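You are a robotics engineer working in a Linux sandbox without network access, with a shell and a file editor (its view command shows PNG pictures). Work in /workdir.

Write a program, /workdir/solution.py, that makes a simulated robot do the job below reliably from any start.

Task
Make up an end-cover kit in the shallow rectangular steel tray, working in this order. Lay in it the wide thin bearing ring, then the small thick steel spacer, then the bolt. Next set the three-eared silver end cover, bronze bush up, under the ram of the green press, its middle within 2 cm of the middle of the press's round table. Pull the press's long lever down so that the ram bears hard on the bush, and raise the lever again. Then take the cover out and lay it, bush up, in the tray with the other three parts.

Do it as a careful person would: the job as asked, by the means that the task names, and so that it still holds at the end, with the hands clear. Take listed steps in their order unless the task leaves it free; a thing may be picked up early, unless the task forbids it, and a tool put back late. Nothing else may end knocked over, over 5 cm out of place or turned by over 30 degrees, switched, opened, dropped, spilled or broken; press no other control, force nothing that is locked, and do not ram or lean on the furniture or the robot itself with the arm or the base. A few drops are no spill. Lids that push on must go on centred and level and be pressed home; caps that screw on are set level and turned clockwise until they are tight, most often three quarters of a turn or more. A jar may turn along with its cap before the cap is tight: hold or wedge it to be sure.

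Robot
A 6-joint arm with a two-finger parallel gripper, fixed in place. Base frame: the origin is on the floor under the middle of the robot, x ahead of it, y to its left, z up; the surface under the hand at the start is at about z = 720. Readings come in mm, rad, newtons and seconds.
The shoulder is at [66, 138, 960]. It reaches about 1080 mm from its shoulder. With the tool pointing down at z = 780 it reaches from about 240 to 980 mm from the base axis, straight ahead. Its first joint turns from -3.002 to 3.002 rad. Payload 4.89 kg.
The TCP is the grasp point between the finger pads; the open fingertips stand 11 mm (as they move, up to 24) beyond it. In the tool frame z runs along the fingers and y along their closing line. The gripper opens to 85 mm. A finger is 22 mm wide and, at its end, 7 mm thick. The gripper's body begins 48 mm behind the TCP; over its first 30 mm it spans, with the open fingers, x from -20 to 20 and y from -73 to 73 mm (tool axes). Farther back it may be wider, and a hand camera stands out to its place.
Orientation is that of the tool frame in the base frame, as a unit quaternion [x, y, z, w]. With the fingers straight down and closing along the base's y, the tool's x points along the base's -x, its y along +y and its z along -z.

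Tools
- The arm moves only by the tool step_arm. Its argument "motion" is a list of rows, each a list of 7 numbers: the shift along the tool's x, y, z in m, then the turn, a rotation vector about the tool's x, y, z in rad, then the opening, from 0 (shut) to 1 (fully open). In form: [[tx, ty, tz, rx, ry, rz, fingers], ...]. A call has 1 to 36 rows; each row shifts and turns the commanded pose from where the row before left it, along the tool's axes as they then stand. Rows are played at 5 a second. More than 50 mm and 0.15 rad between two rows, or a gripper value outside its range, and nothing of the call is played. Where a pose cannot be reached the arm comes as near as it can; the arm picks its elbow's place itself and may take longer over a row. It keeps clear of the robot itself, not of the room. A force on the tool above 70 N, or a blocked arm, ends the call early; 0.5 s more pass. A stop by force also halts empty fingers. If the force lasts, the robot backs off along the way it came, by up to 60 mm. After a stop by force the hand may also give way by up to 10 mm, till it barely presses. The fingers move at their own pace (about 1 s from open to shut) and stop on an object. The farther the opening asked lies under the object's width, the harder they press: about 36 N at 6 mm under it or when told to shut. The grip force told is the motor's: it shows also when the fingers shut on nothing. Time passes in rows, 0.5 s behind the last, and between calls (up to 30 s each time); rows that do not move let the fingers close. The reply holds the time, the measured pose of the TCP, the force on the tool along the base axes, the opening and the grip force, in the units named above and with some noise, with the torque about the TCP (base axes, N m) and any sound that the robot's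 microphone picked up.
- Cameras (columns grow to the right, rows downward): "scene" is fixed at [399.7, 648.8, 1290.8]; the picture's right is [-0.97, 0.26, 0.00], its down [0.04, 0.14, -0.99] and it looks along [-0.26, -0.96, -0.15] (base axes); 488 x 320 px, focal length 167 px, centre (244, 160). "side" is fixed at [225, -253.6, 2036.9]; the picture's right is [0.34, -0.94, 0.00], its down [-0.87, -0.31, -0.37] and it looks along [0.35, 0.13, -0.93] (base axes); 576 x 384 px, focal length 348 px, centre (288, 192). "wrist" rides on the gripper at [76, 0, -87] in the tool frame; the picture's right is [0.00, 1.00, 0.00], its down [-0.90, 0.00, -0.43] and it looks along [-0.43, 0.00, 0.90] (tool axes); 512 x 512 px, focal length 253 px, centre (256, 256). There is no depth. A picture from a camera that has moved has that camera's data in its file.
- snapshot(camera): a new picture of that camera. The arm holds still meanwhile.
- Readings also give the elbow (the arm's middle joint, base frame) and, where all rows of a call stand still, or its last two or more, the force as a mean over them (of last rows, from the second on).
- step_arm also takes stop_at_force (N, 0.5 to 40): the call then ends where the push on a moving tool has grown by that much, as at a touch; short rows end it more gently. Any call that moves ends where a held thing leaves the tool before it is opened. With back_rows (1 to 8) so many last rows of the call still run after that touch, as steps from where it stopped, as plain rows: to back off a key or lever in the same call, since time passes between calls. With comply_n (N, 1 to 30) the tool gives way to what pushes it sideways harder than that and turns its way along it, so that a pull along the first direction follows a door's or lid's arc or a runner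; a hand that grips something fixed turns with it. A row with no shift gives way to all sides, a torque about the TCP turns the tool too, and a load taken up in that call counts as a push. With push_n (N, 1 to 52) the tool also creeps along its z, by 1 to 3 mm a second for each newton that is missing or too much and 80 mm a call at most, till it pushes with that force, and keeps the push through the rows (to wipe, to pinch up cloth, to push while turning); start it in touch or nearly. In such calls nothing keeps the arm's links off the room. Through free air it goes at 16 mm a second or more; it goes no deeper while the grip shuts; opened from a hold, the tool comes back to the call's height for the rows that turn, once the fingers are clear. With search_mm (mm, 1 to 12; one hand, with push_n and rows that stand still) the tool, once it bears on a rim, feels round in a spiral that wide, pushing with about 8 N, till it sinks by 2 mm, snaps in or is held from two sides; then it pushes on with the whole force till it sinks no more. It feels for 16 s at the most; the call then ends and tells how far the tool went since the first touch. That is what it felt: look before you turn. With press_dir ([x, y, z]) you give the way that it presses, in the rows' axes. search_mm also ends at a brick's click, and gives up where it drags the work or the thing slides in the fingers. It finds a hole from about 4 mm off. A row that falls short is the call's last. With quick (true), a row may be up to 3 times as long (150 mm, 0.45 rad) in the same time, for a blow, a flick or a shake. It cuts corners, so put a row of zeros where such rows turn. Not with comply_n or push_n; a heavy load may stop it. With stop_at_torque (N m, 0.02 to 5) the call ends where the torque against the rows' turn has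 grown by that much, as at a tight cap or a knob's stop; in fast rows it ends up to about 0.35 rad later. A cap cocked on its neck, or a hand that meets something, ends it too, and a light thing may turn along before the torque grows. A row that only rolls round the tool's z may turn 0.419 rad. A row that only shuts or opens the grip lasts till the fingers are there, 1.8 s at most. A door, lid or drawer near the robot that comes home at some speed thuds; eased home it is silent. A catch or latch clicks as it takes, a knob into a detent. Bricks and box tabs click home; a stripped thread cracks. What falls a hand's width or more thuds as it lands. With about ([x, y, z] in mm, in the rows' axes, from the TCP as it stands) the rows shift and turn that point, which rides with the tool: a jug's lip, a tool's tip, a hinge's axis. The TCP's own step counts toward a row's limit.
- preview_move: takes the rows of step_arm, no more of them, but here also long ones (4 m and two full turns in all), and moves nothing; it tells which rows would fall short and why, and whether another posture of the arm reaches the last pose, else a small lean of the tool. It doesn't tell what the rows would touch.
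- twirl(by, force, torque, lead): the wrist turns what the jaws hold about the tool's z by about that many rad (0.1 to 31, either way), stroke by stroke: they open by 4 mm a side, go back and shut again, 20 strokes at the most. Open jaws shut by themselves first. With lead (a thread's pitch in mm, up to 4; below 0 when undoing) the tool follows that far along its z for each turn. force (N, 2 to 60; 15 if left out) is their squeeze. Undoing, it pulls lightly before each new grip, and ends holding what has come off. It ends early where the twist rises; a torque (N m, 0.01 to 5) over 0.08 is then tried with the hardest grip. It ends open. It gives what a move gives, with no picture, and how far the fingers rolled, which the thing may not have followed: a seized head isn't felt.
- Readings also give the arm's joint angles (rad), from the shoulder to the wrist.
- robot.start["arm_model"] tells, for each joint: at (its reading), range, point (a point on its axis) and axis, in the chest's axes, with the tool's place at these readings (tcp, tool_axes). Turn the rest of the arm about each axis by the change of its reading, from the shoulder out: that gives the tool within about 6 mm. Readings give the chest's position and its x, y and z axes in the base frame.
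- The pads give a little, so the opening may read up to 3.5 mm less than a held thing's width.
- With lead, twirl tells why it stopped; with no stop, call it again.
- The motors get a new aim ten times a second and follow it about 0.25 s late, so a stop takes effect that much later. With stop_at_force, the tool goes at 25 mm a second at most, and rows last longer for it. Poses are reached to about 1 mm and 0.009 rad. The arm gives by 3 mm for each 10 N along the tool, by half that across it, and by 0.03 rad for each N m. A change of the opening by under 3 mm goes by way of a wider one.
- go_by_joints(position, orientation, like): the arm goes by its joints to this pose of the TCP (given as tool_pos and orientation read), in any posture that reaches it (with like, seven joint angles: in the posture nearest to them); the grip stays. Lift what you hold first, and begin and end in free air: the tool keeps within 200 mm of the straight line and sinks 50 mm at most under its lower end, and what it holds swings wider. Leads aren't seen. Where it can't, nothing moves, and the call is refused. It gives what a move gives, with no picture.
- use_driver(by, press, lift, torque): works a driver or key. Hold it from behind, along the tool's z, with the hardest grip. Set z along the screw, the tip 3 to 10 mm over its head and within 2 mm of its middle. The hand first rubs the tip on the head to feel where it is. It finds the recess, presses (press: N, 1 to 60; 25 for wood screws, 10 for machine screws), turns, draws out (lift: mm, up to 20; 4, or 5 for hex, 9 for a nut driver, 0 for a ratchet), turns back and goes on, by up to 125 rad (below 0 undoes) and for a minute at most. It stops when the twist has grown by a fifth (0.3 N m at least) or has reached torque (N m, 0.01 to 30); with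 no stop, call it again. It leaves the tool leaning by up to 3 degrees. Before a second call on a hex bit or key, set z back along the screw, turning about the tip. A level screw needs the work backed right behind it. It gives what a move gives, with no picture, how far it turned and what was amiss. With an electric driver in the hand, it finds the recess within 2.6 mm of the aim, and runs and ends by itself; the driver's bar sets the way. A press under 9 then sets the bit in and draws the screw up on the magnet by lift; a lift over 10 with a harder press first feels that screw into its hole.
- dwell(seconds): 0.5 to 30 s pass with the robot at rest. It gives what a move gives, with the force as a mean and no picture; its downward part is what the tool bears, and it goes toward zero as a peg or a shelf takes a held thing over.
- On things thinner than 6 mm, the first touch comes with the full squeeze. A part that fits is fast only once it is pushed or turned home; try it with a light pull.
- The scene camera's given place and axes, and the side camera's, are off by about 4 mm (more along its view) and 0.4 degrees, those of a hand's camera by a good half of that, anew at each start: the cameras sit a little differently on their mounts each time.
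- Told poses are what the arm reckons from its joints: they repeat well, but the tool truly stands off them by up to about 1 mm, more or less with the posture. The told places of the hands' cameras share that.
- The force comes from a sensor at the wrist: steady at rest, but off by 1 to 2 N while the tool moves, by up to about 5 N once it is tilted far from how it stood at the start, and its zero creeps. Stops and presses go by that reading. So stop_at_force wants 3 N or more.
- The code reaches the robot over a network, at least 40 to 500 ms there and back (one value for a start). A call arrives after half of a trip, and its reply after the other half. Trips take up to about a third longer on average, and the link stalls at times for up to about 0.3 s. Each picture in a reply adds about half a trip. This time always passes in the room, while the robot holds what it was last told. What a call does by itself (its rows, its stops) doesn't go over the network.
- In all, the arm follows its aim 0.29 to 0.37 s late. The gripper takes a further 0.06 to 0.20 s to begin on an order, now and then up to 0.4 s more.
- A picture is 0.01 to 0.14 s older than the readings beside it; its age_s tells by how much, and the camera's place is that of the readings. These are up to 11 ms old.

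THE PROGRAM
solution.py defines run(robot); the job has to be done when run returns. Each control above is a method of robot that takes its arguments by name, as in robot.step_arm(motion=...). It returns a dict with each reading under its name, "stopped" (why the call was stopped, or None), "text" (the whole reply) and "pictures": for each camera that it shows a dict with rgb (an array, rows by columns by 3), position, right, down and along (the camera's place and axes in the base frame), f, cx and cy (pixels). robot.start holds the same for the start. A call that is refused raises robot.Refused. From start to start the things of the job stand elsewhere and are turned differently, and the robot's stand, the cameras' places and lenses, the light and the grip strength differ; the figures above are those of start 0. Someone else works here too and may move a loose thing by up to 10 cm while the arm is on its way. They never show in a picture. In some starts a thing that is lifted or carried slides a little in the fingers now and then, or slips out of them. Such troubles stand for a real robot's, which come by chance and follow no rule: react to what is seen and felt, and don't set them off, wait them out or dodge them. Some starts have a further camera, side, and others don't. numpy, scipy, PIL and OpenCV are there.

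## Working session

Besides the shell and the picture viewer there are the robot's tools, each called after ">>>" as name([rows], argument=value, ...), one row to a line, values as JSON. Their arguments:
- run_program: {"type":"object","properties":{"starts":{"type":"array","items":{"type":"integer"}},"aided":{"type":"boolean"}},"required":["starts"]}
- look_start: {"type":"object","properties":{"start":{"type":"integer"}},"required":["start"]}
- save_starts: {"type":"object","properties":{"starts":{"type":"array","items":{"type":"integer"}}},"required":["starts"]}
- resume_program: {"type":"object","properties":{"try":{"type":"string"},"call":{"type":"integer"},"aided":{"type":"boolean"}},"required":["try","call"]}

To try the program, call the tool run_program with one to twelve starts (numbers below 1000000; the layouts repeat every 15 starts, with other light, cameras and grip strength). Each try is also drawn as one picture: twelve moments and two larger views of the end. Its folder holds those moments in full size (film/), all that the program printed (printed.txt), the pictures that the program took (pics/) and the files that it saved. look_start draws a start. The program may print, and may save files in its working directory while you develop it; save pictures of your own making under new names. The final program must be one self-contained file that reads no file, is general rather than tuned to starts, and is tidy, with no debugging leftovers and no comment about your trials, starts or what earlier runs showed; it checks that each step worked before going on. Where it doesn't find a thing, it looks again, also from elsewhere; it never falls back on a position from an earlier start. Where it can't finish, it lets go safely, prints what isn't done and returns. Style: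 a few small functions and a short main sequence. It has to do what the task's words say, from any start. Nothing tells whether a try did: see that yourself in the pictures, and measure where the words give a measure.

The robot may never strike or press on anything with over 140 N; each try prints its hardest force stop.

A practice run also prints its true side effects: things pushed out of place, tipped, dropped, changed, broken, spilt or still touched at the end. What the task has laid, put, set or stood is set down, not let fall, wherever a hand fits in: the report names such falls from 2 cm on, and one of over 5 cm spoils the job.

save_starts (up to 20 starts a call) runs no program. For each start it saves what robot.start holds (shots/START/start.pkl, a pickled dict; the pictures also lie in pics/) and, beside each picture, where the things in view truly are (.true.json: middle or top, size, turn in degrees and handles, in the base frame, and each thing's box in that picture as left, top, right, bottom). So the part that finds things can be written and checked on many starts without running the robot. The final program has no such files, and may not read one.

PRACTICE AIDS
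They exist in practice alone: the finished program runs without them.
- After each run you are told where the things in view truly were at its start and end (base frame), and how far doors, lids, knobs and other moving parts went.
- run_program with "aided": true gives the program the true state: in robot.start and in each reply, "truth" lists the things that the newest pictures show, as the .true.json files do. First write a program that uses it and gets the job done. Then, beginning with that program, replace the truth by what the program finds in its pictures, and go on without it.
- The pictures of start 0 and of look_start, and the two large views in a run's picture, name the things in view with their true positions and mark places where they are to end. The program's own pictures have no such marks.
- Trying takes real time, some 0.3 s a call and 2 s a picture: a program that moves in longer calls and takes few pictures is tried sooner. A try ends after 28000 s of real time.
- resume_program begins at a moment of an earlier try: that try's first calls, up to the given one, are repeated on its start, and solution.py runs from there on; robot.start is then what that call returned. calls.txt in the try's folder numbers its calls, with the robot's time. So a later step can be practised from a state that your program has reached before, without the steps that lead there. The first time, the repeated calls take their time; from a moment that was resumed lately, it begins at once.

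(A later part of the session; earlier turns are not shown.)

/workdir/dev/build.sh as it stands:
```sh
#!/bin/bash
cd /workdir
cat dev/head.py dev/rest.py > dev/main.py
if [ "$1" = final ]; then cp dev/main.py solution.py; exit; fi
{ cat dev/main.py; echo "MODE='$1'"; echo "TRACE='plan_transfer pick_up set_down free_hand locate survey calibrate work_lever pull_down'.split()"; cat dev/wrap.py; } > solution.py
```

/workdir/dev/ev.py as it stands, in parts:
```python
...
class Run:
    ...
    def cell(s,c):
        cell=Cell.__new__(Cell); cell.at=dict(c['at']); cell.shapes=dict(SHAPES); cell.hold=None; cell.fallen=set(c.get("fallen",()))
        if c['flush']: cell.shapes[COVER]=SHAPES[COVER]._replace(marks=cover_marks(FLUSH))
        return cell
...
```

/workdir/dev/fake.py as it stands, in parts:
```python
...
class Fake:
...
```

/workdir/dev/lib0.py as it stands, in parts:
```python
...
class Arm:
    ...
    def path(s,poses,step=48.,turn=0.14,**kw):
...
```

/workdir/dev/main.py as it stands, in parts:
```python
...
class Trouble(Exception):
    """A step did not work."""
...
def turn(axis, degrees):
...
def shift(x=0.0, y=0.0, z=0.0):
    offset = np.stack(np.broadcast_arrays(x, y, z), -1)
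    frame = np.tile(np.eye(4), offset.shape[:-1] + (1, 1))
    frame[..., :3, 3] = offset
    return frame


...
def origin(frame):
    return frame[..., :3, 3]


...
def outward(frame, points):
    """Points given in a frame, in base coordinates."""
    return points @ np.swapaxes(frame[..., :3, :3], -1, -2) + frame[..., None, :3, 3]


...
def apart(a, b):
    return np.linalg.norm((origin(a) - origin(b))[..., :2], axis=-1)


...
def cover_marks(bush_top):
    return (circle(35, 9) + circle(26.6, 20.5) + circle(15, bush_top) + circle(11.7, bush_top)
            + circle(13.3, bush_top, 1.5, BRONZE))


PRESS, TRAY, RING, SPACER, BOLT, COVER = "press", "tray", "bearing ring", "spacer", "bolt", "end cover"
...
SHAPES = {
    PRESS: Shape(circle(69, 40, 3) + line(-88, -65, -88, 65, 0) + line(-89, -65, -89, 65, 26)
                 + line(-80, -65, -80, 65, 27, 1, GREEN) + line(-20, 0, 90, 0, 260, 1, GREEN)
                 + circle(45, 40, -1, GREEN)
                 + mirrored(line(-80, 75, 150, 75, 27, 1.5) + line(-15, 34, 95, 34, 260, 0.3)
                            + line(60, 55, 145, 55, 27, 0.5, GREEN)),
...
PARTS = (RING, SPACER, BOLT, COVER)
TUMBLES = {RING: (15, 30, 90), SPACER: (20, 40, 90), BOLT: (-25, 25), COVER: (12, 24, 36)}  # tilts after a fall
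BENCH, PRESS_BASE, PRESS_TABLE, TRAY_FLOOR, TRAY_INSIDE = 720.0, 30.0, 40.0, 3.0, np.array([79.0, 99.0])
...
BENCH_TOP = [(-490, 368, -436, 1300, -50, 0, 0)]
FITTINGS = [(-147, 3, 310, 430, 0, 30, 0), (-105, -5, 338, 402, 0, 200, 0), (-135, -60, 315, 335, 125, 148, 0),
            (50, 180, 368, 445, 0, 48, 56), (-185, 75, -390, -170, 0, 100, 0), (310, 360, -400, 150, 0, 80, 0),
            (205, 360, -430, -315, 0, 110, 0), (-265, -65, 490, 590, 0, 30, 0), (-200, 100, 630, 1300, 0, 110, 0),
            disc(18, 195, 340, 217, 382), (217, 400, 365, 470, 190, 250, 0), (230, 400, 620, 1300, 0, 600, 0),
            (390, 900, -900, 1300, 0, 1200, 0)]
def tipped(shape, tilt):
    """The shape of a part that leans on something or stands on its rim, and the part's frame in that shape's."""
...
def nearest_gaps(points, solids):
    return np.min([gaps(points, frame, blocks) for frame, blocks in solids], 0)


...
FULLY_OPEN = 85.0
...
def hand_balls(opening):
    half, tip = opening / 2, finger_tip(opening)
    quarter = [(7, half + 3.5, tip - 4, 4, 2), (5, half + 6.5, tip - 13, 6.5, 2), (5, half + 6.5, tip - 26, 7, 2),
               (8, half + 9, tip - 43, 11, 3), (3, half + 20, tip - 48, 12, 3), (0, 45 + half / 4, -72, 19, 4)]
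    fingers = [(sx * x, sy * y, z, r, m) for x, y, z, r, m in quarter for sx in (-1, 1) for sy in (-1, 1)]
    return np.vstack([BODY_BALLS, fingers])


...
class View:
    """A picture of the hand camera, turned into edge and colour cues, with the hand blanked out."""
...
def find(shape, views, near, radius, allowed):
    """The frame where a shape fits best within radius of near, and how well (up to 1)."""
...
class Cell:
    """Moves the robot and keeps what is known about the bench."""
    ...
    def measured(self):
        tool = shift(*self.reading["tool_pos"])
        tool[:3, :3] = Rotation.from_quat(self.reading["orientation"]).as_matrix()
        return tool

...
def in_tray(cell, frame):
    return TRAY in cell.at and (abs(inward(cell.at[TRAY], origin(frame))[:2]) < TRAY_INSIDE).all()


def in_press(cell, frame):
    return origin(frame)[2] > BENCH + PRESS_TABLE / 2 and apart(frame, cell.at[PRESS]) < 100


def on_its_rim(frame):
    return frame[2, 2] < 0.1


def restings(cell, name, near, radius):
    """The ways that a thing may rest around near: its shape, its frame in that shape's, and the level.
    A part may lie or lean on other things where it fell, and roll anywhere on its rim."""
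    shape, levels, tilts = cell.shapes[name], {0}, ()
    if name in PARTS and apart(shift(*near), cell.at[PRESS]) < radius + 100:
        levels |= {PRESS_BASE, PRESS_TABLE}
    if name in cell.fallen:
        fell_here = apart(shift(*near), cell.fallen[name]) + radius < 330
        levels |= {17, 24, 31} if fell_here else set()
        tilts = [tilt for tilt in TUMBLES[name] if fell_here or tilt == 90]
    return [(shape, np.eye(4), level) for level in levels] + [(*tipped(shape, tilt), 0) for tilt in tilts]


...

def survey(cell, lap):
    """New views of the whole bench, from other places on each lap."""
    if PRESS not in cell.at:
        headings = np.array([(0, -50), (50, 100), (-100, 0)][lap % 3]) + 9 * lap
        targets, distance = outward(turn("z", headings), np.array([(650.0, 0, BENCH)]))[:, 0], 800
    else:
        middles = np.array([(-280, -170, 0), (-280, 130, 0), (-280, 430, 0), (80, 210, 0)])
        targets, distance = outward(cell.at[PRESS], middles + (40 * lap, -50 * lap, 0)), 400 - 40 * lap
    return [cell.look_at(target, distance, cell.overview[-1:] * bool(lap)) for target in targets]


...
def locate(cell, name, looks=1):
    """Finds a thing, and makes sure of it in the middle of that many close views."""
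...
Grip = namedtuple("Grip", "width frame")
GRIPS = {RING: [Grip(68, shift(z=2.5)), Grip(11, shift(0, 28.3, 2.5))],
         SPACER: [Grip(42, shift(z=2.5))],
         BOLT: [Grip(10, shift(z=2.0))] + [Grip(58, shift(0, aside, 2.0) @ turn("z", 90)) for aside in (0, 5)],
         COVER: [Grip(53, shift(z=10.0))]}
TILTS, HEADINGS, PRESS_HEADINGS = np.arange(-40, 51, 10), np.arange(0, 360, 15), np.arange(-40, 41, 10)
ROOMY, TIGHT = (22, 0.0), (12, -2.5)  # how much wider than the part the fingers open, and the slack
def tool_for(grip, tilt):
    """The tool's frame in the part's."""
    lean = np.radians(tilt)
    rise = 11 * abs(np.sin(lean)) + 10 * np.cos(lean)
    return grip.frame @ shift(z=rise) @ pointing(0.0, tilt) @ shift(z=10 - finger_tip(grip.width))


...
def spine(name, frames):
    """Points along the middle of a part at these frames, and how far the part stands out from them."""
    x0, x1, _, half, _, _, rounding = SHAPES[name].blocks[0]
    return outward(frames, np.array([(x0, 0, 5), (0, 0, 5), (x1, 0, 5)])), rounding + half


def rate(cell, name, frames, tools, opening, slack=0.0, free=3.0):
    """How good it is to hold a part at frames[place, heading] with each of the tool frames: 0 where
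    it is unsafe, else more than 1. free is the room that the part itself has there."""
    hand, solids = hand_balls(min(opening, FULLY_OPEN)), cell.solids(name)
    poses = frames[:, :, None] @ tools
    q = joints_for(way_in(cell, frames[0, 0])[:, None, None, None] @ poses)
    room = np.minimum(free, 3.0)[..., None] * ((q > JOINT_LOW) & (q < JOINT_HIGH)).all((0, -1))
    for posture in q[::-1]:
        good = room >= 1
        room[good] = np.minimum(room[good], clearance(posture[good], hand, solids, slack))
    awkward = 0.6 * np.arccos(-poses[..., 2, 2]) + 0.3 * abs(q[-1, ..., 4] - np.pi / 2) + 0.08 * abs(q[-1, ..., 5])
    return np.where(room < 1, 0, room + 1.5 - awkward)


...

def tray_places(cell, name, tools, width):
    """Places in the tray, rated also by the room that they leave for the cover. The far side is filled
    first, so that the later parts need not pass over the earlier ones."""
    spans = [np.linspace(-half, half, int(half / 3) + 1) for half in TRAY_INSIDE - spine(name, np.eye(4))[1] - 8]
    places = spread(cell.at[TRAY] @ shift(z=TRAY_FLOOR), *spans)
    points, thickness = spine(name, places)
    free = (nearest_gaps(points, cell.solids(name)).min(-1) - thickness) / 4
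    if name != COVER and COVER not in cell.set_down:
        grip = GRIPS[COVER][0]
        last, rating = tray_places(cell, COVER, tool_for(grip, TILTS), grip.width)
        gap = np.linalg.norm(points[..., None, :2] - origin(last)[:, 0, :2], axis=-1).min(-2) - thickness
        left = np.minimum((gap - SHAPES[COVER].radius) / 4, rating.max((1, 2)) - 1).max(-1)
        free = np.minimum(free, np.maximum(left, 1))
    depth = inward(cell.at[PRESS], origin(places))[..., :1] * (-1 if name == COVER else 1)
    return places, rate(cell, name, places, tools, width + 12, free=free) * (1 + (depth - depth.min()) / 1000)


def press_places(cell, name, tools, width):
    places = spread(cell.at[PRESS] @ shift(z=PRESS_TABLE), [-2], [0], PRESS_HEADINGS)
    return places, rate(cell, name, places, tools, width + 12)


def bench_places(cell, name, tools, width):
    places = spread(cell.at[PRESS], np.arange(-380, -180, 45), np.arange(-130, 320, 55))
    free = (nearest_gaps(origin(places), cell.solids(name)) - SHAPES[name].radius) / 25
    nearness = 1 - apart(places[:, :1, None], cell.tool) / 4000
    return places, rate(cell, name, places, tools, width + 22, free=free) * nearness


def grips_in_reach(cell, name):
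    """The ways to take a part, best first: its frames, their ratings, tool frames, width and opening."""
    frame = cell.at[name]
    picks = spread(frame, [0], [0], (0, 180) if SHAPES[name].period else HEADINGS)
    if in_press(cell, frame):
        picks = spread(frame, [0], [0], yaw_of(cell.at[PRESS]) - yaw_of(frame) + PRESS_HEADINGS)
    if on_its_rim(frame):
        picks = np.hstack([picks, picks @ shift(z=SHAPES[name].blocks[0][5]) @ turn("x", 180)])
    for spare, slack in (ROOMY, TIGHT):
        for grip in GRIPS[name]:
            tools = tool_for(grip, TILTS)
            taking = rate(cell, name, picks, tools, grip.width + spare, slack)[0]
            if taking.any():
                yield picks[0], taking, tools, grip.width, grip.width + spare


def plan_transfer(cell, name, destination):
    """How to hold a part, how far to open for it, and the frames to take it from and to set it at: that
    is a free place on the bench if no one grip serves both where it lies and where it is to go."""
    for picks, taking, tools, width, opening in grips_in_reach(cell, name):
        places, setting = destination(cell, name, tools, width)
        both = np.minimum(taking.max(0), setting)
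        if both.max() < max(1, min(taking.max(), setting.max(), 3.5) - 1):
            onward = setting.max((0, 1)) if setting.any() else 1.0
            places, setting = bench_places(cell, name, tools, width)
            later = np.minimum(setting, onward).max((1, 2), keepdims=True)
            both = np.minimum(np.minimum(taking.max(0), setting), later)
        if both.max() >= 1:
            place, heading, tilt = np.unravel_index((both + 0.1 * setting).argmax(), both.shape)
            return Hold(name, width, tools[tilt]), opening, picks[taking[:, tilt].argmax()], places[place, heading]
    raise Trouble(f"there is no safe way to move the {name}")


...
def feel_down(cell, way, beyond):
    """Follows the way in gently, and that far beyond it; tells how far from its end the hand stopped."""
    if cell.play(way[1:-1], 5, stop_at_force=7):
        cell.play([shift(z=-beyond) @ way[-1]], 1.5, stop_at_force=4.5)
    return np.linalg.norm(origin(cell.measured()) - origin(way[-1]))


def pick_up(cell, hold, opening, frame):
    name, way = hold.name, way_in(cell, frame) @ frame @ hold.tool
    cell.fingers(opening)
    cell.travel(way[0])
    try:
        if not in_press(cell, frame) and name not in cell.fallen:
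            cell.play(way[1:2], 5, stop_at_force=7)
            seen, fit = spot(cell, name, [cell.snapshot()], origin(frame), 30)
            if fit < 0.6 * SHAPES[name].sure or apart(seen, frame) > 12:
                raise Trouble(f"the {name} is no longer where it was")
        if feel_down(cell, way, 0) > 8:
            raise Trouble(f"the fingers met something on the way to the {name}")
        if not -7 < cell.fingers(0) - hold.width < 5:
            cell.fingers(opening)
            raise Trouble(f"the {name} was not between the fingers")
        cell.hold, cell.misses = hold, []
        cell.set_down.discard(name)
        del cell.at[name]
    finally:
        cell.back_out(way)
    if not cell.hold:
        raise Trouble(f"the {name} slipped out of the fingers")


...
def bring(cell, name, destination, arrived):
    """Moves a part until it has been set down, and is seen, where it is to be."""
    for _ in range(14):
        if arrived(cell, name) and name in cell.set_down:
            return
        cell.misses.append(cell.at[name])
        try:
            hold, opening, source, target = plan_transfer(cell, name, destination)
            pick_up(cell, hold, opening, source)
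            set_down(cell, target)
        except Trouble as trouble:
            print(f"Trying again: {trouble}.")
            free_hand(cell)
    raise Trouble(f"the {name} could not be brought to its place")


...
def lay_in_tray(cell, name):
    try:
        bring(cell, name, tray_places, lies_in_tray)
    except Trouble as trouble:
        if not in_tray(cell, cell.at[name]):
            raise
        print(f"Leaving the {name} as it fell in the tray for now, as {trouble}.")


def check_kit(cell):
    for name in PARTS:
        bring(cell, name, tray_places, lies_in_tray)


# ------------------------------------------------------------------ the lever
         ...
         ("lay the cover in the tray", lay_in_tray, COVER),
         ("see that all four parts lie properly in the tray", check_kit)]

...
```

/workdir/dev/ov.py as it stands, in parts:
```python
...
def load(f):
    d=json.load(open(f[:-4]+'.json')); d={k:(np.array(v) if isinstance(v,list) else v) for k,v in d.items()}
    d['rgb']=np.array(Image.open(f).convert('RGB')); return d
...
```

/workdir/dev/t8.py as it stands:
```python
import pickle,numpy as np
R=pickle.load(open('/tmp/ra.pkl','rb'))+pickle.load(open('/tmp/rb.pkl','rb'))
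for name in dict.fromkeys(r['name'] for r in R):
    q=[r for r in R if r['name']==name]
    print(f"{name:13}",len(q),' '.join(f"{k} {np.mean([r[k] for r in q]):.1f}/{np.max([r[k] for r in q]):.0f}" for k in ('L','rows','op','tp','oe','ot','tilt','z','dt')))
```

View /workdir/dev/a.png

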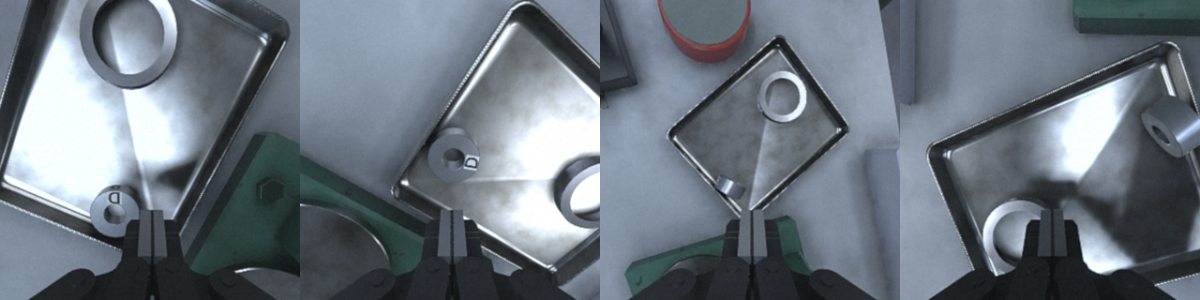

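```bash
cd /workdir && cp dev/head.py dev/head_v5.py && cp dev/rest.py dev/rest_v5.py && python - <<'E'
r=open('dev/rest.py').read()
def sub(s,a,b):
    assert s.count(a)==1,a
    return s.replace(a,b)
a=r.index('def restings('); b=r.index('def survey(')
r=r[:a]+'''def floor_under(cell, name, frame):
    return TRAY_FLOOR if name in PARTS and in_tray(cell, frame) else 0.0


def restings(cell, name, near, radius):
    """The ways that a thing may rest around near: its shape, its frame in that shape's, and how high
    above the floor. A part may lie or lean on other things where it fell, and roll anywhere on its rim."""
    shape, levels, tilts = cell.shapes[name], {0}, ()
    if name in PARTS and apart(shift(*near), cell.at[PRESS]) < radius + 100:
        levels |= {PRESS_BASE, PRESS_TABLE}
    if name in cell.fallen:
        fell_here = apart(shift(*near), cell.fallen[name]) + radius < 330
        levels |= {17, 24, PRESS_BASE} if fell_here else set()
        tilts = [tilt for tilt in TUMBLES[name] if fell_here or tilt == 90]
    return [(shape, np.eye(4), level) for level in levels] + [(*tipped(shape, tilt), 0) for tilt in tilts]


def may_rest(cell, name, pose, places):
    """Which of the places would bear a thing in that pose, and have room for it."""
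    if name == PRESS:
        return np.linalg.norm(places[:, :2], axis=-1) < 1200
    solids = cell.solids(name, *PARTS if name == TRAY else ())
    bearers = [solid for solid in solids if name in cell.fallen or solid[1] is not FITTINGS]
    borne = nearest_gaps(places, bearers + [(cell.at[PRESS], BENCH_TOP)]) <= TRAY_FLOOR
    gap = nearest_gaps(places + (0, 0, 8), solids)
    return borne & (gap > 3 if pose[2, 2] == 1 else gap > 16 if on_its_rim(pose) else gap < SHAPES[name].radius - 3)


def trust(cell, frame):
    """An odd way of resting counts for less, and for less still each time that it has come to nothing."""
    if frame[2, 2] == 1 and (origin(frame)[2] <= BENCH + TRAY_FLOOR or in_press(cell, frame)):
        return 1.0
    misses = sum(np.linalg.norm((origin(frame) - origin(miss)) / (30, 30, 4)) < 1 for miss in cell.misses)
    return (1.15 if on_its_rim(frame) else 0.88) * 0.9**misses


def spot(cell, name, views, near, radius, shun=()):
    """Where a thing shows best in the views, on a free place around near, and how well."""
    def allowed(places):
        fresh = [np.linalg.norm((places - origin(place))[:, :2], axis=-1) > 40 for place in shun]
        return np.all([may_rest(cell, name, pose, places), *fresh], 0)

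    found, floor = [], floor_under(cell, name, shift(*near))
    for shape, pose, level in restings(cell, name, near, radius):
        frame, fit = find(shape, views, np.array([*near[:2], BENCH + (level or floor)]), radius, allowed)
        frame[2, 3] = BENCH + (level or floor_under(cell, name, frame))
        found.append((frame @ pose, fit * trust(cell, frame @ pose)))
    frame, fit = max(found, key=lambda result: result[1])
    if name in cell.at and SHAPES[name].period == 180 and frame[:2, 0] @ cell.at[name][:2, 0] < 0:
        frame = frame @ turn("z", 180)
    return frame, fit


'''+r[b:]
a=r.index('GRIPS = {'); b=r.index('TILTS, HEADINGS')
r=r[:a]+'''GRIPS = {RING: [Grip(68, shift(z=2.5))] + [Grip(11, shift(0, wall, 2.5)) for wall in (28.3, -28.3)],
         SPACER: [Grip(42, shift(z=2.5)), Grip(42, shift(z=8.0))],
         BOLT: [Grip(10, shift(z=2.0))] + [Grip(58, shift(0, aside, 2.0) @ turn("z", 90)) for aside in (0, 6, -6)],
         COVER: [Grip(53, shift(z=10.0))]}
'''+r[b:]
r=sub(r,'''def rate(cell, name, frames, tools, opening, slack=0.0, free=3.0):''','''def rate(cell, solids, frames, tools, opening, slack=0.0, free=3.0):''')
r=sub(r,'''    hand, solids = hand_balls(min(opening, FULLY_OPEN)), cell.solids(name)
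    poses = frames[:, :, None] @ tools
''','''    hand, poses = hand_balls(min(opening, FULLY_OPEN)), frames[:, :, None] @ tools
''')
r=sub(r,'def tray_places(cell, name, tools, width):','def tray_places(cell, name, tools, width, *without):')
r=sub(r,'''    points, thickness = spine(name, places)
    free = (nearest_gaps(points, cell.solids(name)).min(-1) - thickness) / 4
''','''    (points, thickness), solids = spine(name, places), cell.solids(name, *without)
    free = (nearest_gaps(points, solids).min(-1) - thickness) / 4
''')
r=sub(r,'tool_for(grip, TILTS), grip.width)\n        gap','tool_for(grip, TILTS), grip.width, name)\n        gap')
r=sub(r,'rate(cell, name, places, tools, width + 12, free=free)','rate(cell, solids, places, tools, width + 12, free=free)')
r=sub(r,'rate(cell, name, places, tools, width + 12)','rate(cell, cell.solids(name), places, tools, width + 12)')
r=sub(r,'rate(cell, name, places, tools, width + 22, free=free)','rate(cell, cell.solids(name), places, tools, width + 22, free=free)')
r=sub(r,'rate(cell, name, picks,','rate(cell, cell.solids(name), picks,')
r=sub(r,'''    for picks, taking, tools, width, opening in grips_in_reach(cell, name):
''','''    usual = GRIPS[name][0]
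    if not destination(cell, name, tool_for(usual, TILTS), usual.width)[1].any():
        raise Trouble(f"there is no room for the {name}")
    for picks, taking, tools, width, opening in grips_in_reach(cell, name):
''')
r=sub(r,'''    """Follows the way in gently, and that far beyond it; tells how far from its end the hand stopped."""''','''    """Follows the way in gently, and that much deeper; tells how far short of its end the hand stopped."""''')
r=sub(r,'''    return np.linalg.norm(origin(cell.measured()) - origin(way[-1]))
''','''    x, y, z = origin(cell.measured()) - origin(way[-1])
    return np.linalg.norm([x, y, max(z, 0)])
''')
r=sub(r,'''        if feel_down(cell, way, 0) > 8:
''','''        perched = name in cell.fallen and origin(frame)[2] > BENCH + TRAY_FLOOR and not in_press(cell, frame)
        if feel_down(cell, way, 10 if perched else 0) > 8:
''')
r=sub(r,'''    for _ in range(14):
        if arrived(cell, name) and name in cell.set_down:
            return
        cell.misses.append(cell.at[name])
''','''    cell.misses = []
    for _ in range(16):
        if arrived(cell, name) and name in cell.set_down:
            return
        if len(cell.misses) > 5:
            break
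        cell.misses.append(cell.at[name])
''')
r=sub(r,'''        print(f"Leaving the {name} as it fell in the tray for now, as {trouble}.")''','''        print(f"The {name} is left as it fell into the tray, as {trouble}.")''')
r=sub(r,'''    for name in PARTS:
        bring(cell, name, tray_places, lies_in_tray)
''','''    for name in PARTS:
        if not in_tray(cell, locate(cell, name)):
            lay_in_tray(cell, name)
''')
r=sub(r,'see that all four parts lie properly in the tray','see that all four parts are in the tray')
open('dev/rest.py','w').write(r)
E
dev/build.sh truth; awk 'length>120' dev/main.py
cat > dev/evf.py <<'E'
import sys; sys.path.insert(0,'dev')
import main as S, numpy as np, pickle, fake, glob, cv2
np.set_printoptions(suppress=True,precision=0)
for d in sorted(sum((glob.glob('runs/'+g) for g in sys.argv[1:]),[])):
    P,C=pickle.load(open(d+'/rec.pkl','rb')); fs=sorted(glob.glob(d+'/pics/*wrist.png')); done=[]
    def view(i):
        p=P[i]; return S.View(dict(p['pic'],rgb=cv2.imread(fs[i])[...,::-1]),p['err'],S.outward(p['tool'],p['hand'][:,:3]),p['hand'][:,3])
    for c in C:
        n=c['name']; k=c['known']
        if n not in c['fallen'] or len(c['views'])!=2 or np.hypot(*(c['near'][:2]-k['centre'][:2]))>60: continue
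        key=(n,tuple(k['centre']))
        if done.count(key)>=1: continue
        done.append(key); cell=S.Cell(fake.Fake(0)); cell.at=dict(c['at']); cell.fallen={n:S.shift(*c['near'])}
        if c['flush']: cell.shapes[S.COVER]=S.SHAPES[S.COVER]._replace(marks=S.cover_marks(S.FLUSH))
        f,fit=S.spot(cell,n,[view(i) for i in c['views']],c['near'],130)
        mid=S.origin(f@S.shift(z=S.SHAPES[n].blocks[0][5]/2)); t=round(np.degrees(np.arccos(f[2,2].clip(-1,1)))); e=mid-k['centre']
        flat=k['centre'][2]<735 and (n==S.BOLT or k['tilt'] in(0,180))
        if flat and t==0 and np.hypot(*e[:2])<3 and abs(e[2])<6: print('.',end=''); continue
        print('\n',d[5:],n,c['views'],'true',k['tilt'],k['centre'][2],'| seen',t,f[2,3].round(),f'fit {fit:.2f}',e,end=' ')
E
export OMP_NUM_THREADS=1 OPENBLAS_NUM_THREADS=1; (timeout 550 python dev/evf.py '017_*' > /tmp/a.txt 2>&1 & timeout 550 python dev/evf.py '014_*' '015_start49' > /tmp/b.txt 2>&1; wait; cat /tmp/a.txt /tmp/b.txt)
```

```text
.................
 017_start67 bearing ring [29, 30] true 24 745.0 | seen 30 740.0 fit 0.54 [-1.  1.  2.] ...
 017_start67 bolt [55, 56] true 51 741.0 | seen 25 736.0 fit 0.26 [-1. -1.  2.] 
 017_start67 bolt [61, 62] true 91 739.0 | seen 25 736.0 fit 0.33 [-3. -1.  4.] 
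 017_start67 bolt [67, 68] true 119 738.0 | seen 0 737.0 fit 0.28 [ -1. -14.   8.] 
 017_start67 bolt [89, 90] true 140 738.0 | seen 25 736.0 fit 0.33 [-3. -2.  5.] 
 017_start67 bolt [95, 96] true 141 738.0 | seen 25 736.0 fit 0.33 [-2. -1.  5.] ....
 017_start67 end cover [111, 112] true 0 770.0 | seen 0 760.0 fit 0.65 [-1. -1. -5.] ....
 017_start71 spacer [39, 40] true 0 729.0 | seen 0 720.0 fit 0.54 [-3. -2.  0.] ....
 017_start78 spacer [39, 40] true 90 743.0 | seen 90 744.0 fit 0.32 [  0. -30.   1.] ...
 014_start1 spacer [28, 29] true 90 739.0 | seen 90 741.0 fit 0.45 [1. 0. 2.] 
 014_start1 bolt [45, 46] true 64 743.0 | seen 0 723.0 fit 0.29 [  5.   1. -12.] 
 014_start1 end cover [57, 58] true 0 755.0 | seen 0 744.0 fit 0.61 [ 1.  1. -6.] 
 014_start1 end cover [69, 70] true 28 752.0 | seen 24 741.0 fit 0.51 [-2.  1. -7.] 
 014_start1 end cover [81, 82] true 27 752.0 | seen 24 744.0 fit 0.54 [-2.  2. -4.] 
 014_start1 bearing ring [94, 95] true 30 744.0 | seen 30 737.0 fit 0.85 [ 1.  1. -0.] 
 014_start1 spacer [130, 131] true 90 739.0 | seen 90 741.0 fit 0.44 [1. 1. 2.] 
 014_start1 end cover [182, 183] true 25 746.0 | seen 24 741.0 fit 0.55 [ 3.  1. -1.] 
 014_start1 bearing ring [235, 236] true 29 743.0 | seen 30 737.0 fit 0.80 [1. 1. 1.] 
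 014_start7 bolt [24, 25] true 120 730.0 | seen 0 723.0 fit 0.26 [6. 1. 2.] 
 014_start7 end cover [86, 87] true 18 746.0 | seen 12 734.0 fit 0.52 [-0.  0. -8.] .
 014_start7 spacer [98, 99] true 90 739.0 | seen 90 741.0 fit 0.48 [0. 1. 2.] 
 014_start7 end cover [140, 141] true 138 745.0 | seen 0 720.0 fit 0.21 [ -5.   5. -20.] ....
```

```bash
cd /workdir; cat dev/build.sh; cat dev/carry.sh; wc -l dev/head.py dev/rest.py dev/final_v1.py
```

```text
#!/bin/bash
cd /workdir
cat dev/head.py dev/rest.py > dev/main.py
if [ "$1" = final ]; then cp dev/main.py solution.py; exit; fi
{ cat dev/main.py; echo "MODE='$1'"; echo "TRACE='plan_transfer pick_up set_down free_hand locate survey calibrate work_lever pull_down'.split()"; cat dev/wrap.py; } > solution.py
cd /workdir; export OMP_NUM_THREADS=1 OPENBLAS_NUM_THREADS=1; dev/build.sh truth
timeout 560 python dev/t7.py /tmp/ra.pkl 0 1 2 3 4 5 6 7 & timeout 560 python dev/t7.py /tmp/rb.pkl 8 9 10 11 12 13 14; wait; python dev/t8.py
  367 dev/head.py
  645 dev/rest.py
  960 dev/final_v1.py
 1972 total
```

```bash
cd /workdir; cat dev/head.py
```

```text
"""Makes up an end-cover kit: ring, spacer and bolt into the tray, then the cover through the press.

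Things are found by matching their outlines in the hand camera's pictures, and every move is
checked against a ball model of the arm. Lengths are mm, angles degrees, joint angles rad.
"""
from collections import namedtuple

import cv2
import numpy as np
from scipy.spatial.transform import Rotation


class Trouble(Exception):
    """A step did not work."""


# ------------------------------------------------------------------ frames
def turn(axis, degrees):
    angle = np.radians(np.asarray(degrees, float))
    i, j = {"x": (1, 2), "y": (2, 0), "z": (0, 1)}[axis]
    frame = np.tile(np.eye(4), angle.shape + (1, 1))
    frame[..., i, i] = frame[..., j, j] = np.cos(angle)
    frame[..., j, i], frame[..., i, j] = np.sin(angle), -np.sin(angle)
    return frame


def shift(x=0.0, y=0.0, z=0.0):
    offset = np.stack(np.broadcast_arrays(x, y, z), -1)
    frame = np.tile(np.eye(4), offset.shape[:-1] + (1, 1))
    frame[..., :3, 3] = offset
    return frame


def pointing(heading, tilt):
    """Axes whose z leans from straight down by tilt towards heading."""
    return turn("z", heading) @ turn("y", 180.0 - np.asarray(tilt))


def origin(frame):
    return frame[..., :3, 3]


def yaw_of(frame):
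    return np.degrees(np.arctan2(frame[1, 0], frame[0, 0]))


def outward(frame, points):
    """Points given in a frame, in base coordinates."""
    return points @ np.swapaxes(frame[..., :3, :3], -1, -2) + frame[..., None, :3, 3]


def inward(frame, points):
    """Points given in base coordinates, in a frame."""
    return (points - origin(frame)) @ frame[:3, :3]


def apart(a, b):
    return np.linalg.norm((origin(a) - origin(b))[..., :2], axis=-1)


def grid(*axes):
    return [a.ravel() for a in np.meshgrid(*axes, indexing="ij")]


# ------------------------------------------------------------------ what the things look like
# A thing's frame lies under its middle, on what it stands on. A mark (x, y, z, cue, weight) is a
# point where a picture should show an edge (the cue is its normal's angle) or a colour; a weight
# below zero says that it should not. A block (x0, x1, y0, y1, z0, z1, rounding) is solid.
GREEN, BRONZE, BUSY = -1, -2, -3
Shape = namedtuple("Shape", "marks blocks period radius sure")


def circle(radius, z, weight=1.0, colour=None):
    angles = np.arange(0, 360, 10 if radius > 20 else 15)
    return [(radius * np.cos(np.radians(a)), radius * np.sin(np.radians(a)), z, colour or a, weight / len(angles))
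            for a in angles]


def line(x0, y0, x1, y1, z, weight=1.0, colour=None, count=12):
    normal = np.degrees(np.arctan2(y1 - y0, x1 - x0)) % 180 + 90
    return [(x, y, z, colour or normal, weight / count)
            for x, y in np.linspace((x0, y0), (x1, y1), 2 * count + 1)[1::2]]


def mirrored(marks):
    """The marks and their mirror images in the x axis."""
    return marks + [(x, -y, z, cue if cue < 0 else -cue % 180, weight) for x, y, z, cue, weight in marks]


def rectangle(x, y, z, weight=1.0, colour=None):
    sides = line(x, 0, x, y - 12, z, 0.6 * weight, colour, 8) + line(-x, 0, -x, y - 12, z, 0.6 * weight, colour, 8)
    return mirrored(line(12 - x, y, x - 12, y, z, weight, colour) + sides)


def disc(radius, z0, z1, x=0, y=0):
    return (x, x, y, y, z0, z1, radius)


def cover_marks(bush_top):
    return (circle(35, 9) + circle(26.6, 20.5) + circle(15, bush_top) + circle(11.7, bush_top)
            + circle(13.3, bush_top, 1.5, BRONZE))


PRESS, TRAY, RING, SPACER, BOLT, COVER = "press", "tray", "bearing ring", "spacer", "bolt", "end cover"
PROUD, FLUSH = 31.0, 20.5
SHAPES = {
    PRESS: Shape(circle(69, 40, 3) + line(-88, -65, -88, 65, 0) + line(-89, -65, -89, 65, 26)
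                 + line(-80, -65, -80, 65, 27, 1, GREEN) + line(-20, 0, 90, 0, 260, 1, GREEN)
                 + circle(45, 40, -1, GREEN)
                 + mirrored(line(-80, 75, 150, 75, 27, 1.5) + line(-15, 34, 95, 34, 260, 0.3)
                            + line(60, 55, 145, 55, 27, 0.5, GREEN)),
                 [(-90, 162, -76, 76, 0, 30, 0), disc(69, 0, 40), (85, 150, -25, 25, 0, 260, 0),
                  (-28, 105, -33, 33, 180, 260, 0), disc(20, 102, 114), (-13, 13, -13, 13, 114, 328, 0),
                  (15, 53, -76, -33, 180, 240, 0)], 360, 190, 0.35),
    TRAY: Shape(rectangle(84, 104, 22) + rectangle(83, 103, 22, 1, BUSY) + rectangle(89, 109, 22, -0.7, BUSY),
                [(-85, 85, 99, 105, 0, 25, 0), (-85, 85, -105, -99, 0, 25, 0),
                 (79, 85, -105, 105, 0, 25, 0), (-85, -79, -105, 105, 0, 25, 0)], 180, 135, 0.42),
    COVER: Shape(cover_marks(PROUD), [disc(51, 0, 10), disc(27, 0, 31)], 0, 51, 0.35),
    RING: Shape(circle(34, 16) + circle(25.2, 16) + circle(13.3, 25, -2, BRONZE), [disc(34, 0, 16)], 0, 34, 0.37),
    SPACER: Shape(circle(21, 18) + circle(9, 18), [disc(21, 0, 18)], 0, 21, 0.43),
    BOLT: Shape(mirrored(line(-21, 4.5, 28, 4.5, 7, 0.45) + line(-21, 1, 28, 1, 7, 0.3) + line(-15, 9, 32, 9, 7, 1)
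                         + line(-29, 9, -22, 9, 9, 0.45, count=3) + line(-29, 0, -29, 8, 12, 0.3, count=3)
                         + line(-22, 5, -22, 9, 10, 0.45, count=2) + line(-29, 2.5, 29, 2.5, 7, 0.8, BUSY)
                         + line(22, 2.5, 28, 2.5, 7, 0.65, BUSY, 3) + line(-15, 10, 32, 10, 7, -1, BUSY)
                         + line(33, 2.5, 42, 2.5, 7, -0.85, BUSY, 4) + line(-42, 2.5, -34, 2.5, 7, -0.6, BUSY, 4)
                         + line(33, 3, 45, 3, 7, -0.65, count=4) + line(-45, 3, -33, 3, 7, -0.65, count=4)),
                [(-22, 22, -2, 2, 0, 17, 8)], 360, 30, 0.33),
}
PARTS = (RING, SPACER, BOLT, COVER)
TUMBLES = {RING: (15, 30, 90), SPACER: (20, 40, 90), BOLT: (-25, 25), COVER: (12, 24, 36)}  # tilts after a fall
BENCH, PRESS_BASE, PRESS_TABLE, TRAY_FLOOR, TRAY_INSIDE = 720.0, 30.0, 40.0, 3.0, np.array([79.0, 99.0])
LEVER_PIVOT, LEVER_LEAN, HANDLE_RADIUS, HANDLE_WIDTH = shift(34, -60, 218), 24.8, 305.0, 26.0
LEVER_BLOCKS = [disc(6, -35, 260), disc(14, 260, 350)]

# The bench that the press is bolted to, in the press's frame: its top, and the room to be left to
# the other equipment on and behind it.
BENCH_TOP = [(-490, 368, -436, 1300, -50, 0, 0)]
FITTINGS = [(-147, 3, 310, 430, 0, 30, 0), (-105, -5, 338, 402, 0, 200, 0), (-135, -60, 315, 335, 125, 148, 0),
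            (50, 180, 368, 445, 0, 48, 56), (-185, 75, -390, -170, 0, 100, 0), (310, 360, -400, 150, 0, 80, 0),
            (205, 360, -430, -315, 0, 110, 0), (-265, -65, 490, 590, 0, 30, 0), (-200, 100, 630, 1300, 0, 110, 0),
            disc(18, 195, 340, 217, 382), (217, 400, 365, 470, 190, 250, 0), (230, 400, 620, 1300, 0, 600, 0),
            (390, 900, -900, 1300, 0, 1200, 0)]


def tipped(shape, tilt):
    """The shape of a part that leans on something or stands on its rim, and the part's frame in that shape's."""
    radius, thickness = shape.radius, shape.blocks[0][5]
    pose = shift(z=radius * abs(np.sin(np.radians(tilt)))) @ turn("y", tilt)
    marks = np.array(shape.marks)
    normals = np.radians(marks[:, 3])
    marks[:, :3] = outward(pose, marks[:, :3])
    marks[:, 3] = np.where(normals < 0, marks[:, 3], np.degrees(np.arctan(np.tan(normals) * pose[0, 0])) % 180)
    if tilt == 90:
        arc = [(x, radius * np.sin(a), radius * (1 + np.cos(a)), 0, 0.1)
               for a in np.radians(np.arange(5, 60, 7)) for x in (0, thickness)]
        stripes = [(x, y, z, 90, 0.02) for _, y, z, *_ in arc[::2] for x in (5, thickness - 5)]
        marks = np.array(mirrored(arc + stripes + line(1, radius, thickness - 1, radius, radius, 0.7, count=6)
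                                  + line(0, radius + 6, 0, radius + 20, radius, -0.4, count=4)
                                  + line(thickness, radius + 6, thickness, radius + 20, radius, -0.4, count=4)))
    marks[:, 2] = 3 * np.round(marks[:, 2] / 3)
    return shape._replace(marks=marks, period=360), pose


def gaps(points, frame, blocks):
    """Distance of each point from the nearest of a thing's blocks."""
    x, y, z = np.ascontiguousarray(np.moveaxis(inward(frame, points), -1, 0), np.float32)
    nearest = np.inf
    for x0, x1, y0, y1, z0, z1, rounding in np.asarray(blocks, np.float32):
        level = np.sqrt((x - x.clip(x0, x1)) ** 2 + (y - y.clip(y0, y1)) ** 2) - rounding
        nearest = np.minimum(nearest, np.maximum(level, 0) ** 2 + (z - z.clip(z0, z1)) ** 2)
    return np.sqrt(nearest)


def nearest_gaps(points, solids):
    return np.min([gaps(points, frame, blocks) for frame, blocks in solids], 0)


# ------------------------------------------------------------------ the arm's shape and reach
SHOULDER = np.array([60.0, 0.0, 960.0])
UPPER_ARM, FOREARM, WRIST_SIDE, WRIST_LINK, HAND_LENGTH = 425.0, 392.0, 134.0, 100.0, 242.0
JOINT_LOW = np.array([-2.85, -1.55, 0.25, -1.05, 0.35, -2.9])
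JOINT_HIGH = np.array([2.85, 1.85, 2.76, 4.65, 2.35, 2.9])
CAMERA = shift(76.0, 0.0, -87.0) @ turn("y", -25.5)
STAND = (np.eye(4), [(-200, 178, -225, 150, 0, 797, 0), disc(115, 797, 1100, *SHOULDER[:2]),
                     disc(40, 797, 1500, -83, -170), disc(95, 1470, 1650, -39, -142)])
FULLY_OPEN = 85.0

# A ball (x, y, z, radius, margin) covers a piece of a link, and wants its margin free around it.
UPPER_BALLS = np.array([(0, 0, -100, 62, 10), (0, 0, 0, 62, 10)] + [(0, 138, z, 62, 10) for z in (0, 100, 200, 300)])
FORE_BALLS = np.array([(0, 138, 0, 75, 10), (0, 7, 0, 65, 10), (0, 7, 90, 50, 10)]
                      + [(0, 7, z, 44, 10) for z in (160, 220, 280, 340)] + [(0, y, FOREARM, 48, 10) for y in (-8, 55)])
WRIST_BALLS = np.array([(-12, 0, 0, 48, 10), (45, 0, 0, 45, 10)])
BODY_BALLS = np.array([(0, 0, -255, 50, 10), (0, 0, -205, 44, 8), (0, 0, -165, 42, 6), (0, 0, -125, 42, 5),
                       (52, 0, -116, 12, 4)]
                      + [ball for s in (-1, 1) for ball in ((81, 10 * s, -100, 20, 4), (-41, 6 * s, -95, 16, 3),
                                                            (-41, 6 * s, -108, 16, 3), (9 * s, 0, -59, 13, 3),
                                                            (0, 18 * s, -72, 21, 3))])


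def finger_tip(opening):
    """How far the fingertips stand beyond the TCP."""
    return np.sqrt(57.15**2 - (opening / 2 - 4.8) ** 2) - 32.3


def hand_balls(opening):
    half, tip = opening / 2, finger_tip(opening)
    quarter = [(7, half + 3.5, tip - 4, 4, 2), (5, half + 6.5, tip - 13, 6.5, 2), (5, half + 6.5, tip - 26, 7, 2),
               (8, half + 9, tip - 43, 11, 3), (3, half + 20, tip - 48, 12, 3), (0, 45 + half / 4, -72, 19, 4)]
    fingers = [(sx * x, sy * y, z, r, m) for x, y, z, r, m in quarter for sx in (-1, 1) for sy in (-1, 1)]
    return np.vstack([BODY_BALLS, fingers])


def joints_for(tool):
    """Joint angles (elbow up, wrist not flipped) for tool frames."""
    x, z = tool[..., :3, 0], tool[..., :3, 2]
    wrist = origin(tool) - HAND_LENGTH * z - SHOULDER
    radius = np.maximum(np.hypot(wrist[..., 0], wrist[..., 1]), WRIST_SIDE)
    q1 = np.arctan2(wrist[..., 1], wrist[..., 0]) - np.arcsin(WRIST_SIDE / radius)
    ahead = np.stack([np.cos(q1), np.sin(q1), 0 * q1], -1)
    left = np.cross((0, 0, 1), ahead)
    link = np.cross(z, left)
    link /= np.linalg.norm(link, axis=-1, keepdims=True) + 1e-9
    end = wrist - WRIST_LINK * link
    out, up = (end * ahead).sum(-1), end[..., 2]
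    q3 = np.arccos(np.clip((out**2 + up**2 - UPPER_ARM**2 - FOREARM**2) / (2 * UPPER_ARM * FOREARM), -1, 1))
    q2 = np.arctan2(out, up) - np.arctan2(FOREARM * np.sin(q3), UPPER_ARM + FOREARM * np.cos(q3))
    q4 = q2 + q3 + np.arctan2(link[..., 2], (link * ahead).sum(-1))
    q5 = np.arccos(np.clip((z * left).sum(-1), -1, 1))
    q6 = np.arctan2(-(x * np.cross(z, link)).sum(-1), -(x * link).sum(-1))
    return np.stack([q1, q2, q3, q4, q5, q6], -1)


def links_for(q):
    """Frames of the upper arm, the forearm, the wrist and the tool."""
    q1, q2, q3, q4, q5, q6 = np.moveaxis(np.degrees(q), -1, 0)
    upper = shift(*SHOULDER) @ turn("z", q1) @ turn("y", q2)
    fore = upper @ shift(z=UPPER_ARM) @ turn("y", q3)
    wrist = fore @ shift(0.0, WRIST_SIDE, FOREARM) @ turn("y", -q4)
    tool = wrist @ shift(WRIST_LINK) @ turn("x", 90.0 - q5) @ pointing(0.0, 0.0) @ turn("z", q6) @ shift(z=HAND_LENGTH)
    return upper, fore, wrist, tool


def clearance(q, hand, solids, slack=0.0):
    """The tightest gap around the arm, in units of its margin: 1 or more is safe."""
    groups = (UPPER_BALLS, FORE_BALLS, WRIST_BALLS, hand)
    upper, fore, wrist, tool = (outward(frame, balls[:, :3]) for frame, balls in zip(links_for(q), groups))
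    points, balls = np.concatenate([fore, wrist, tool], -2), np.vstack(groups[1:])
    gap = np.minimum(nearest_gaps(points, solids), points[..., 2] - BENCH + 10 * (balls[:, 3] < 8))
    room = ((gap - balls[:, 3] - np.asarray(slack)[..., None]) / balls[:, 4]).min(-1)
    bulky = hand[:, 3] > 15
    own = np.linalg.norm(tool[..., bulky, None, :] - np.concatenate([upper, fore], -2)[..., None, :, :], axis=-1)
    own = (own - hand[bulky, 3, None] - np.vstack(groups[:2])[:, 3]).min((-1, -2)) / 10
    return np.min([room, own, 1 + 20 * np.minimum(q - JOINT_LOW, JOINT_HIGH - q).min(-1)], 0)


def route(start, goal, hand, solids, toll, rng):
    """Tool frames along the cheapest clear way found; toll(frames) is the cost of a millimetre. The
    direct way is bent at random, and then the best way so far, a little at a time."""
    ends = np.array([start, goal])
    along = np.linspace(0, 3, 46)
    blend = np.maximum(0, 1 - abs(along[:, None] - np.arange(4)))
    slack = np.minimum(12.0, 40 * np.minimum(along, 3 - along))
    need = min(1.0, clearance(joints_for(ends), hand, solids).min() - 0.1)
    best, least, bend = None, np.inf, 0.0
    for scatter in (0.5, 1, 2, 3, 4, 5, 2, 1, 0.5, 0.5):
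        size = scatter * np.linspace(0, 1, 250)[:, None, None] * np.array([0, 1, 1, 0])[:, None]
        size = size * (rng.random((250, 1, 9)) < (0.3 if best else 1))
        bends = bend + size * (rng.normal(size=(250, 1, 9)) + 0.6 * rng.normal(size=(250, 4, 9)))
        ways = links_for(blend @ (np.linspace(*joints_for(ends), 4) + 0.1 * bends[..., :6]))[-1]
        ways[..., :3, 3] = blend @ (np.linspace(*origin(ends), 4) + (100, 100, 40) * bends[..., 6:])
        q = joints_for(ways)
        strides = np.linalg.norm(np.diff(origin(ways), axis=1), axis=-1)
        swings = np.linalg.norm(np.diff(q, axis=1), axis=-1)
        cost = (strides * toll(ways[:, 1:]) + 30 * swings).sum(-1)
        for k in np.argsort(cost)[:(cost < 0.99 * least).sum()]:
            if swings[k].max() < 0.3 and clearance(q[k], hand, solids, slack).min() >= need:
                rows = np.cumsum(np.maximum(strides[k] / 25, swings[k] / 0.12)).astype(int)
                best, least, bend = [*ways[k, 1:-1][np.diff(rows) > 0], goal], cost[k], bends[k]
                break
    if not best:
        raise Trouble("there is no clear way")
    return best


# ------------------------------------------------------------------ finding things in pictures
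class View:
    """A picture of the hand camera, turned into edge and colour cues, with the hand blanked out."""

    def __init__(self, picture, camera_error, hand_points, hand_radii):
        self.frame = np.eye(4)
        self.frame[:3] = np.column_stack([picture[k] for k in ("right", "down", "along", "position")])
        self.frame = self.frame @ shift(*camera_error)
        self.focal, self.centre = picture["f"], (picture["cx"] - 0.5, picture["cy"] - 0.5)
        self.free = np.ones(picture["rgb"].shape[:2], np.float32)
        for u, v, depth, radius in zip(*self.project(hand_points), hand_radii):
            if depth > radius + 10:
                cv2.circle(self.free, (int(u), int(v)), int((radius + 4) * self.focal / depth), 0, -1)
        rgb = cv2.GaussianBlur(picture["rgb"].astype(np.float32), (0, 0), 0.9)
        rgb *= 100 / np.maximum(np.median(rgb[self.free > 0], 0), 1)
        r, g, b = np.moveaxis(rgb, -1, 0)
        grey = (r + g + b) / 3
        squares = sum((cv2.Sobel(c, -1, 1, 0) + 1j * cv2.Sobel(c, -1, 0, 1)) ** 2 for c in (grey, (r - g) / 2))
        strength = abs(squares)
        grain = 12 * np.median(strength[self.free > 0]) + 10
        edges = 1.35 * squares / (strength + grain + cv2.GaussianBlur(strength, (0, 0), 4))
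        self.layers = [self.free, edges.real.copy(), edges.imag.copy(),
                       np.clip((g - np.maximum(r, b)) / (grey + 10) * 8 - 0.4, 0, 1),
                       np.clip((np.minimum(r, g) - b) / (grey + 10) * 5 - 0.4, 0, 1),
                       cv2.GaussianBlur(strength / (strength + grain + 1500), (0, 0), 1.0)]

    def project(self, points):
        x, y, depth = np.moveaxis(inward(self.frame, points), -1, 0)
        scale = self.focal / np.maximum(depth, 1.0)
        return (self.centre[0] + x * scale).astype(np.float32), (self.centre[1] + y * scale).astype(np.float32), depth

    def cues_on(self, plane):
        """For a level grid of points: is it seen, its edge (at twice the normal's angle), its other cues."""
        u, v, depth = self.project(plane)
        u[depth < 20] = -9
        seen, real, imag, *others = (cv2.remap(layer, u, v, cv2.INTER_LINEAR) for layer in self.layers)
        du, dv = (along_x + 1j * along_y for along_x, along_y in (np.gradient(u), np.gradient(v)))
        strength = np.hypot(real, imag)
        edge = (strength + real) * du**2 + 2 * imag * du * dv + (strength - real) * dv**2
        edge *= strength / (abs(edge) + 1e-12)
        return np.array([np.ones_like(seen), edge.real, edge.imag, *others]) * seen


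def match(marks, views, near, radius, step, yaws):
    """For a level grid of places around near: the places, how well the marks fit there, and at which yaw."""
    marks = np.array(marks)
    inner, rim = int(radius / step), int(np.hypot(marks[:, 0], marks[:, 1]).max() / step) + 2
    axis = step * np.arange(-inner - rim, inner + rim + 1)
    plane = np.stack(np.broadcast_arrays(axis[:, None], axis, 0.0), -1) + near
    maps = {}
    for z in set(marks[:, 2]):
        seen, *layers = sum(view.cues_on(plane + (0, 0, z)) for view in views)
        maps[z] = dict(zip(("real", "imag", GREEN, BRONZE, BUSY), layers / np.maximum(seen, min(len(views), 1.5))))
    size = 2 * inner + 1
    best, best_yaw = np.full((size, size), -9.0), np.zeros((size, size))
    for yaw in yaws:
        fit = np.zeros((size, size), np.float32)
        cells = np.round(outward(turn("z", yaw), marks[:, :3])[:, :2] / step).astype(int) + rim
        for (i, j), (z, cue, weight) in zip(cells, marks[:, 2:].tolist()):
            twice = 2 * np.radians(cue + yaw)
            for layer, share in [(cue, 1)] if cue < 0 else [("real", np.cos(twice)), ("imag", np.sin(twice))]:
                cv2.scaleAdd(maps[z][layer][i:i + size, j:j + size], weight * share, fit, fit)
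        best_yaw[fit > best], best = yaw, np.maximum(best, fit)
    places = plane[rim:-rim, rim:-rim].reshape(-1, 3)
    return places, best.ravel() / marks[:, 4].clip(0).sum(), best_yaw.ravel()


def find(shape, views, near, radius, allowed):
    """The frame where a shape fits best within radius of near, and how well (up to 1)."""
    step = max(1.0, min(np.linalg.norm(origin(view.frame) - near) / view.focal for view in views))
    yaw_step = min(10.0, np.degrees(2 * step / shape.radius))
    places, fits, yaws = match(shape.marks, views, near, radius, step, np.arange(0, shape.period or 1, yaw_step))
    fits[~allowed(places)] = -1
    k = fits.argmax()
    if fits[k] == -1:
        return shift(*near), -1
    around = yaws[k] + np.linspace(-yaw_step, yaw_step, 9) if shape.period else [0.0]
    places, fits, yaws = match(shape.marks, views, places[k], 2 * step, step / 2, around)
    k = fits.argmax()
    return shift(*places[k]) @ turn("z", yaws[k]), fits[k]


# ------------------------------------------------------------------ the robot at its bench
```

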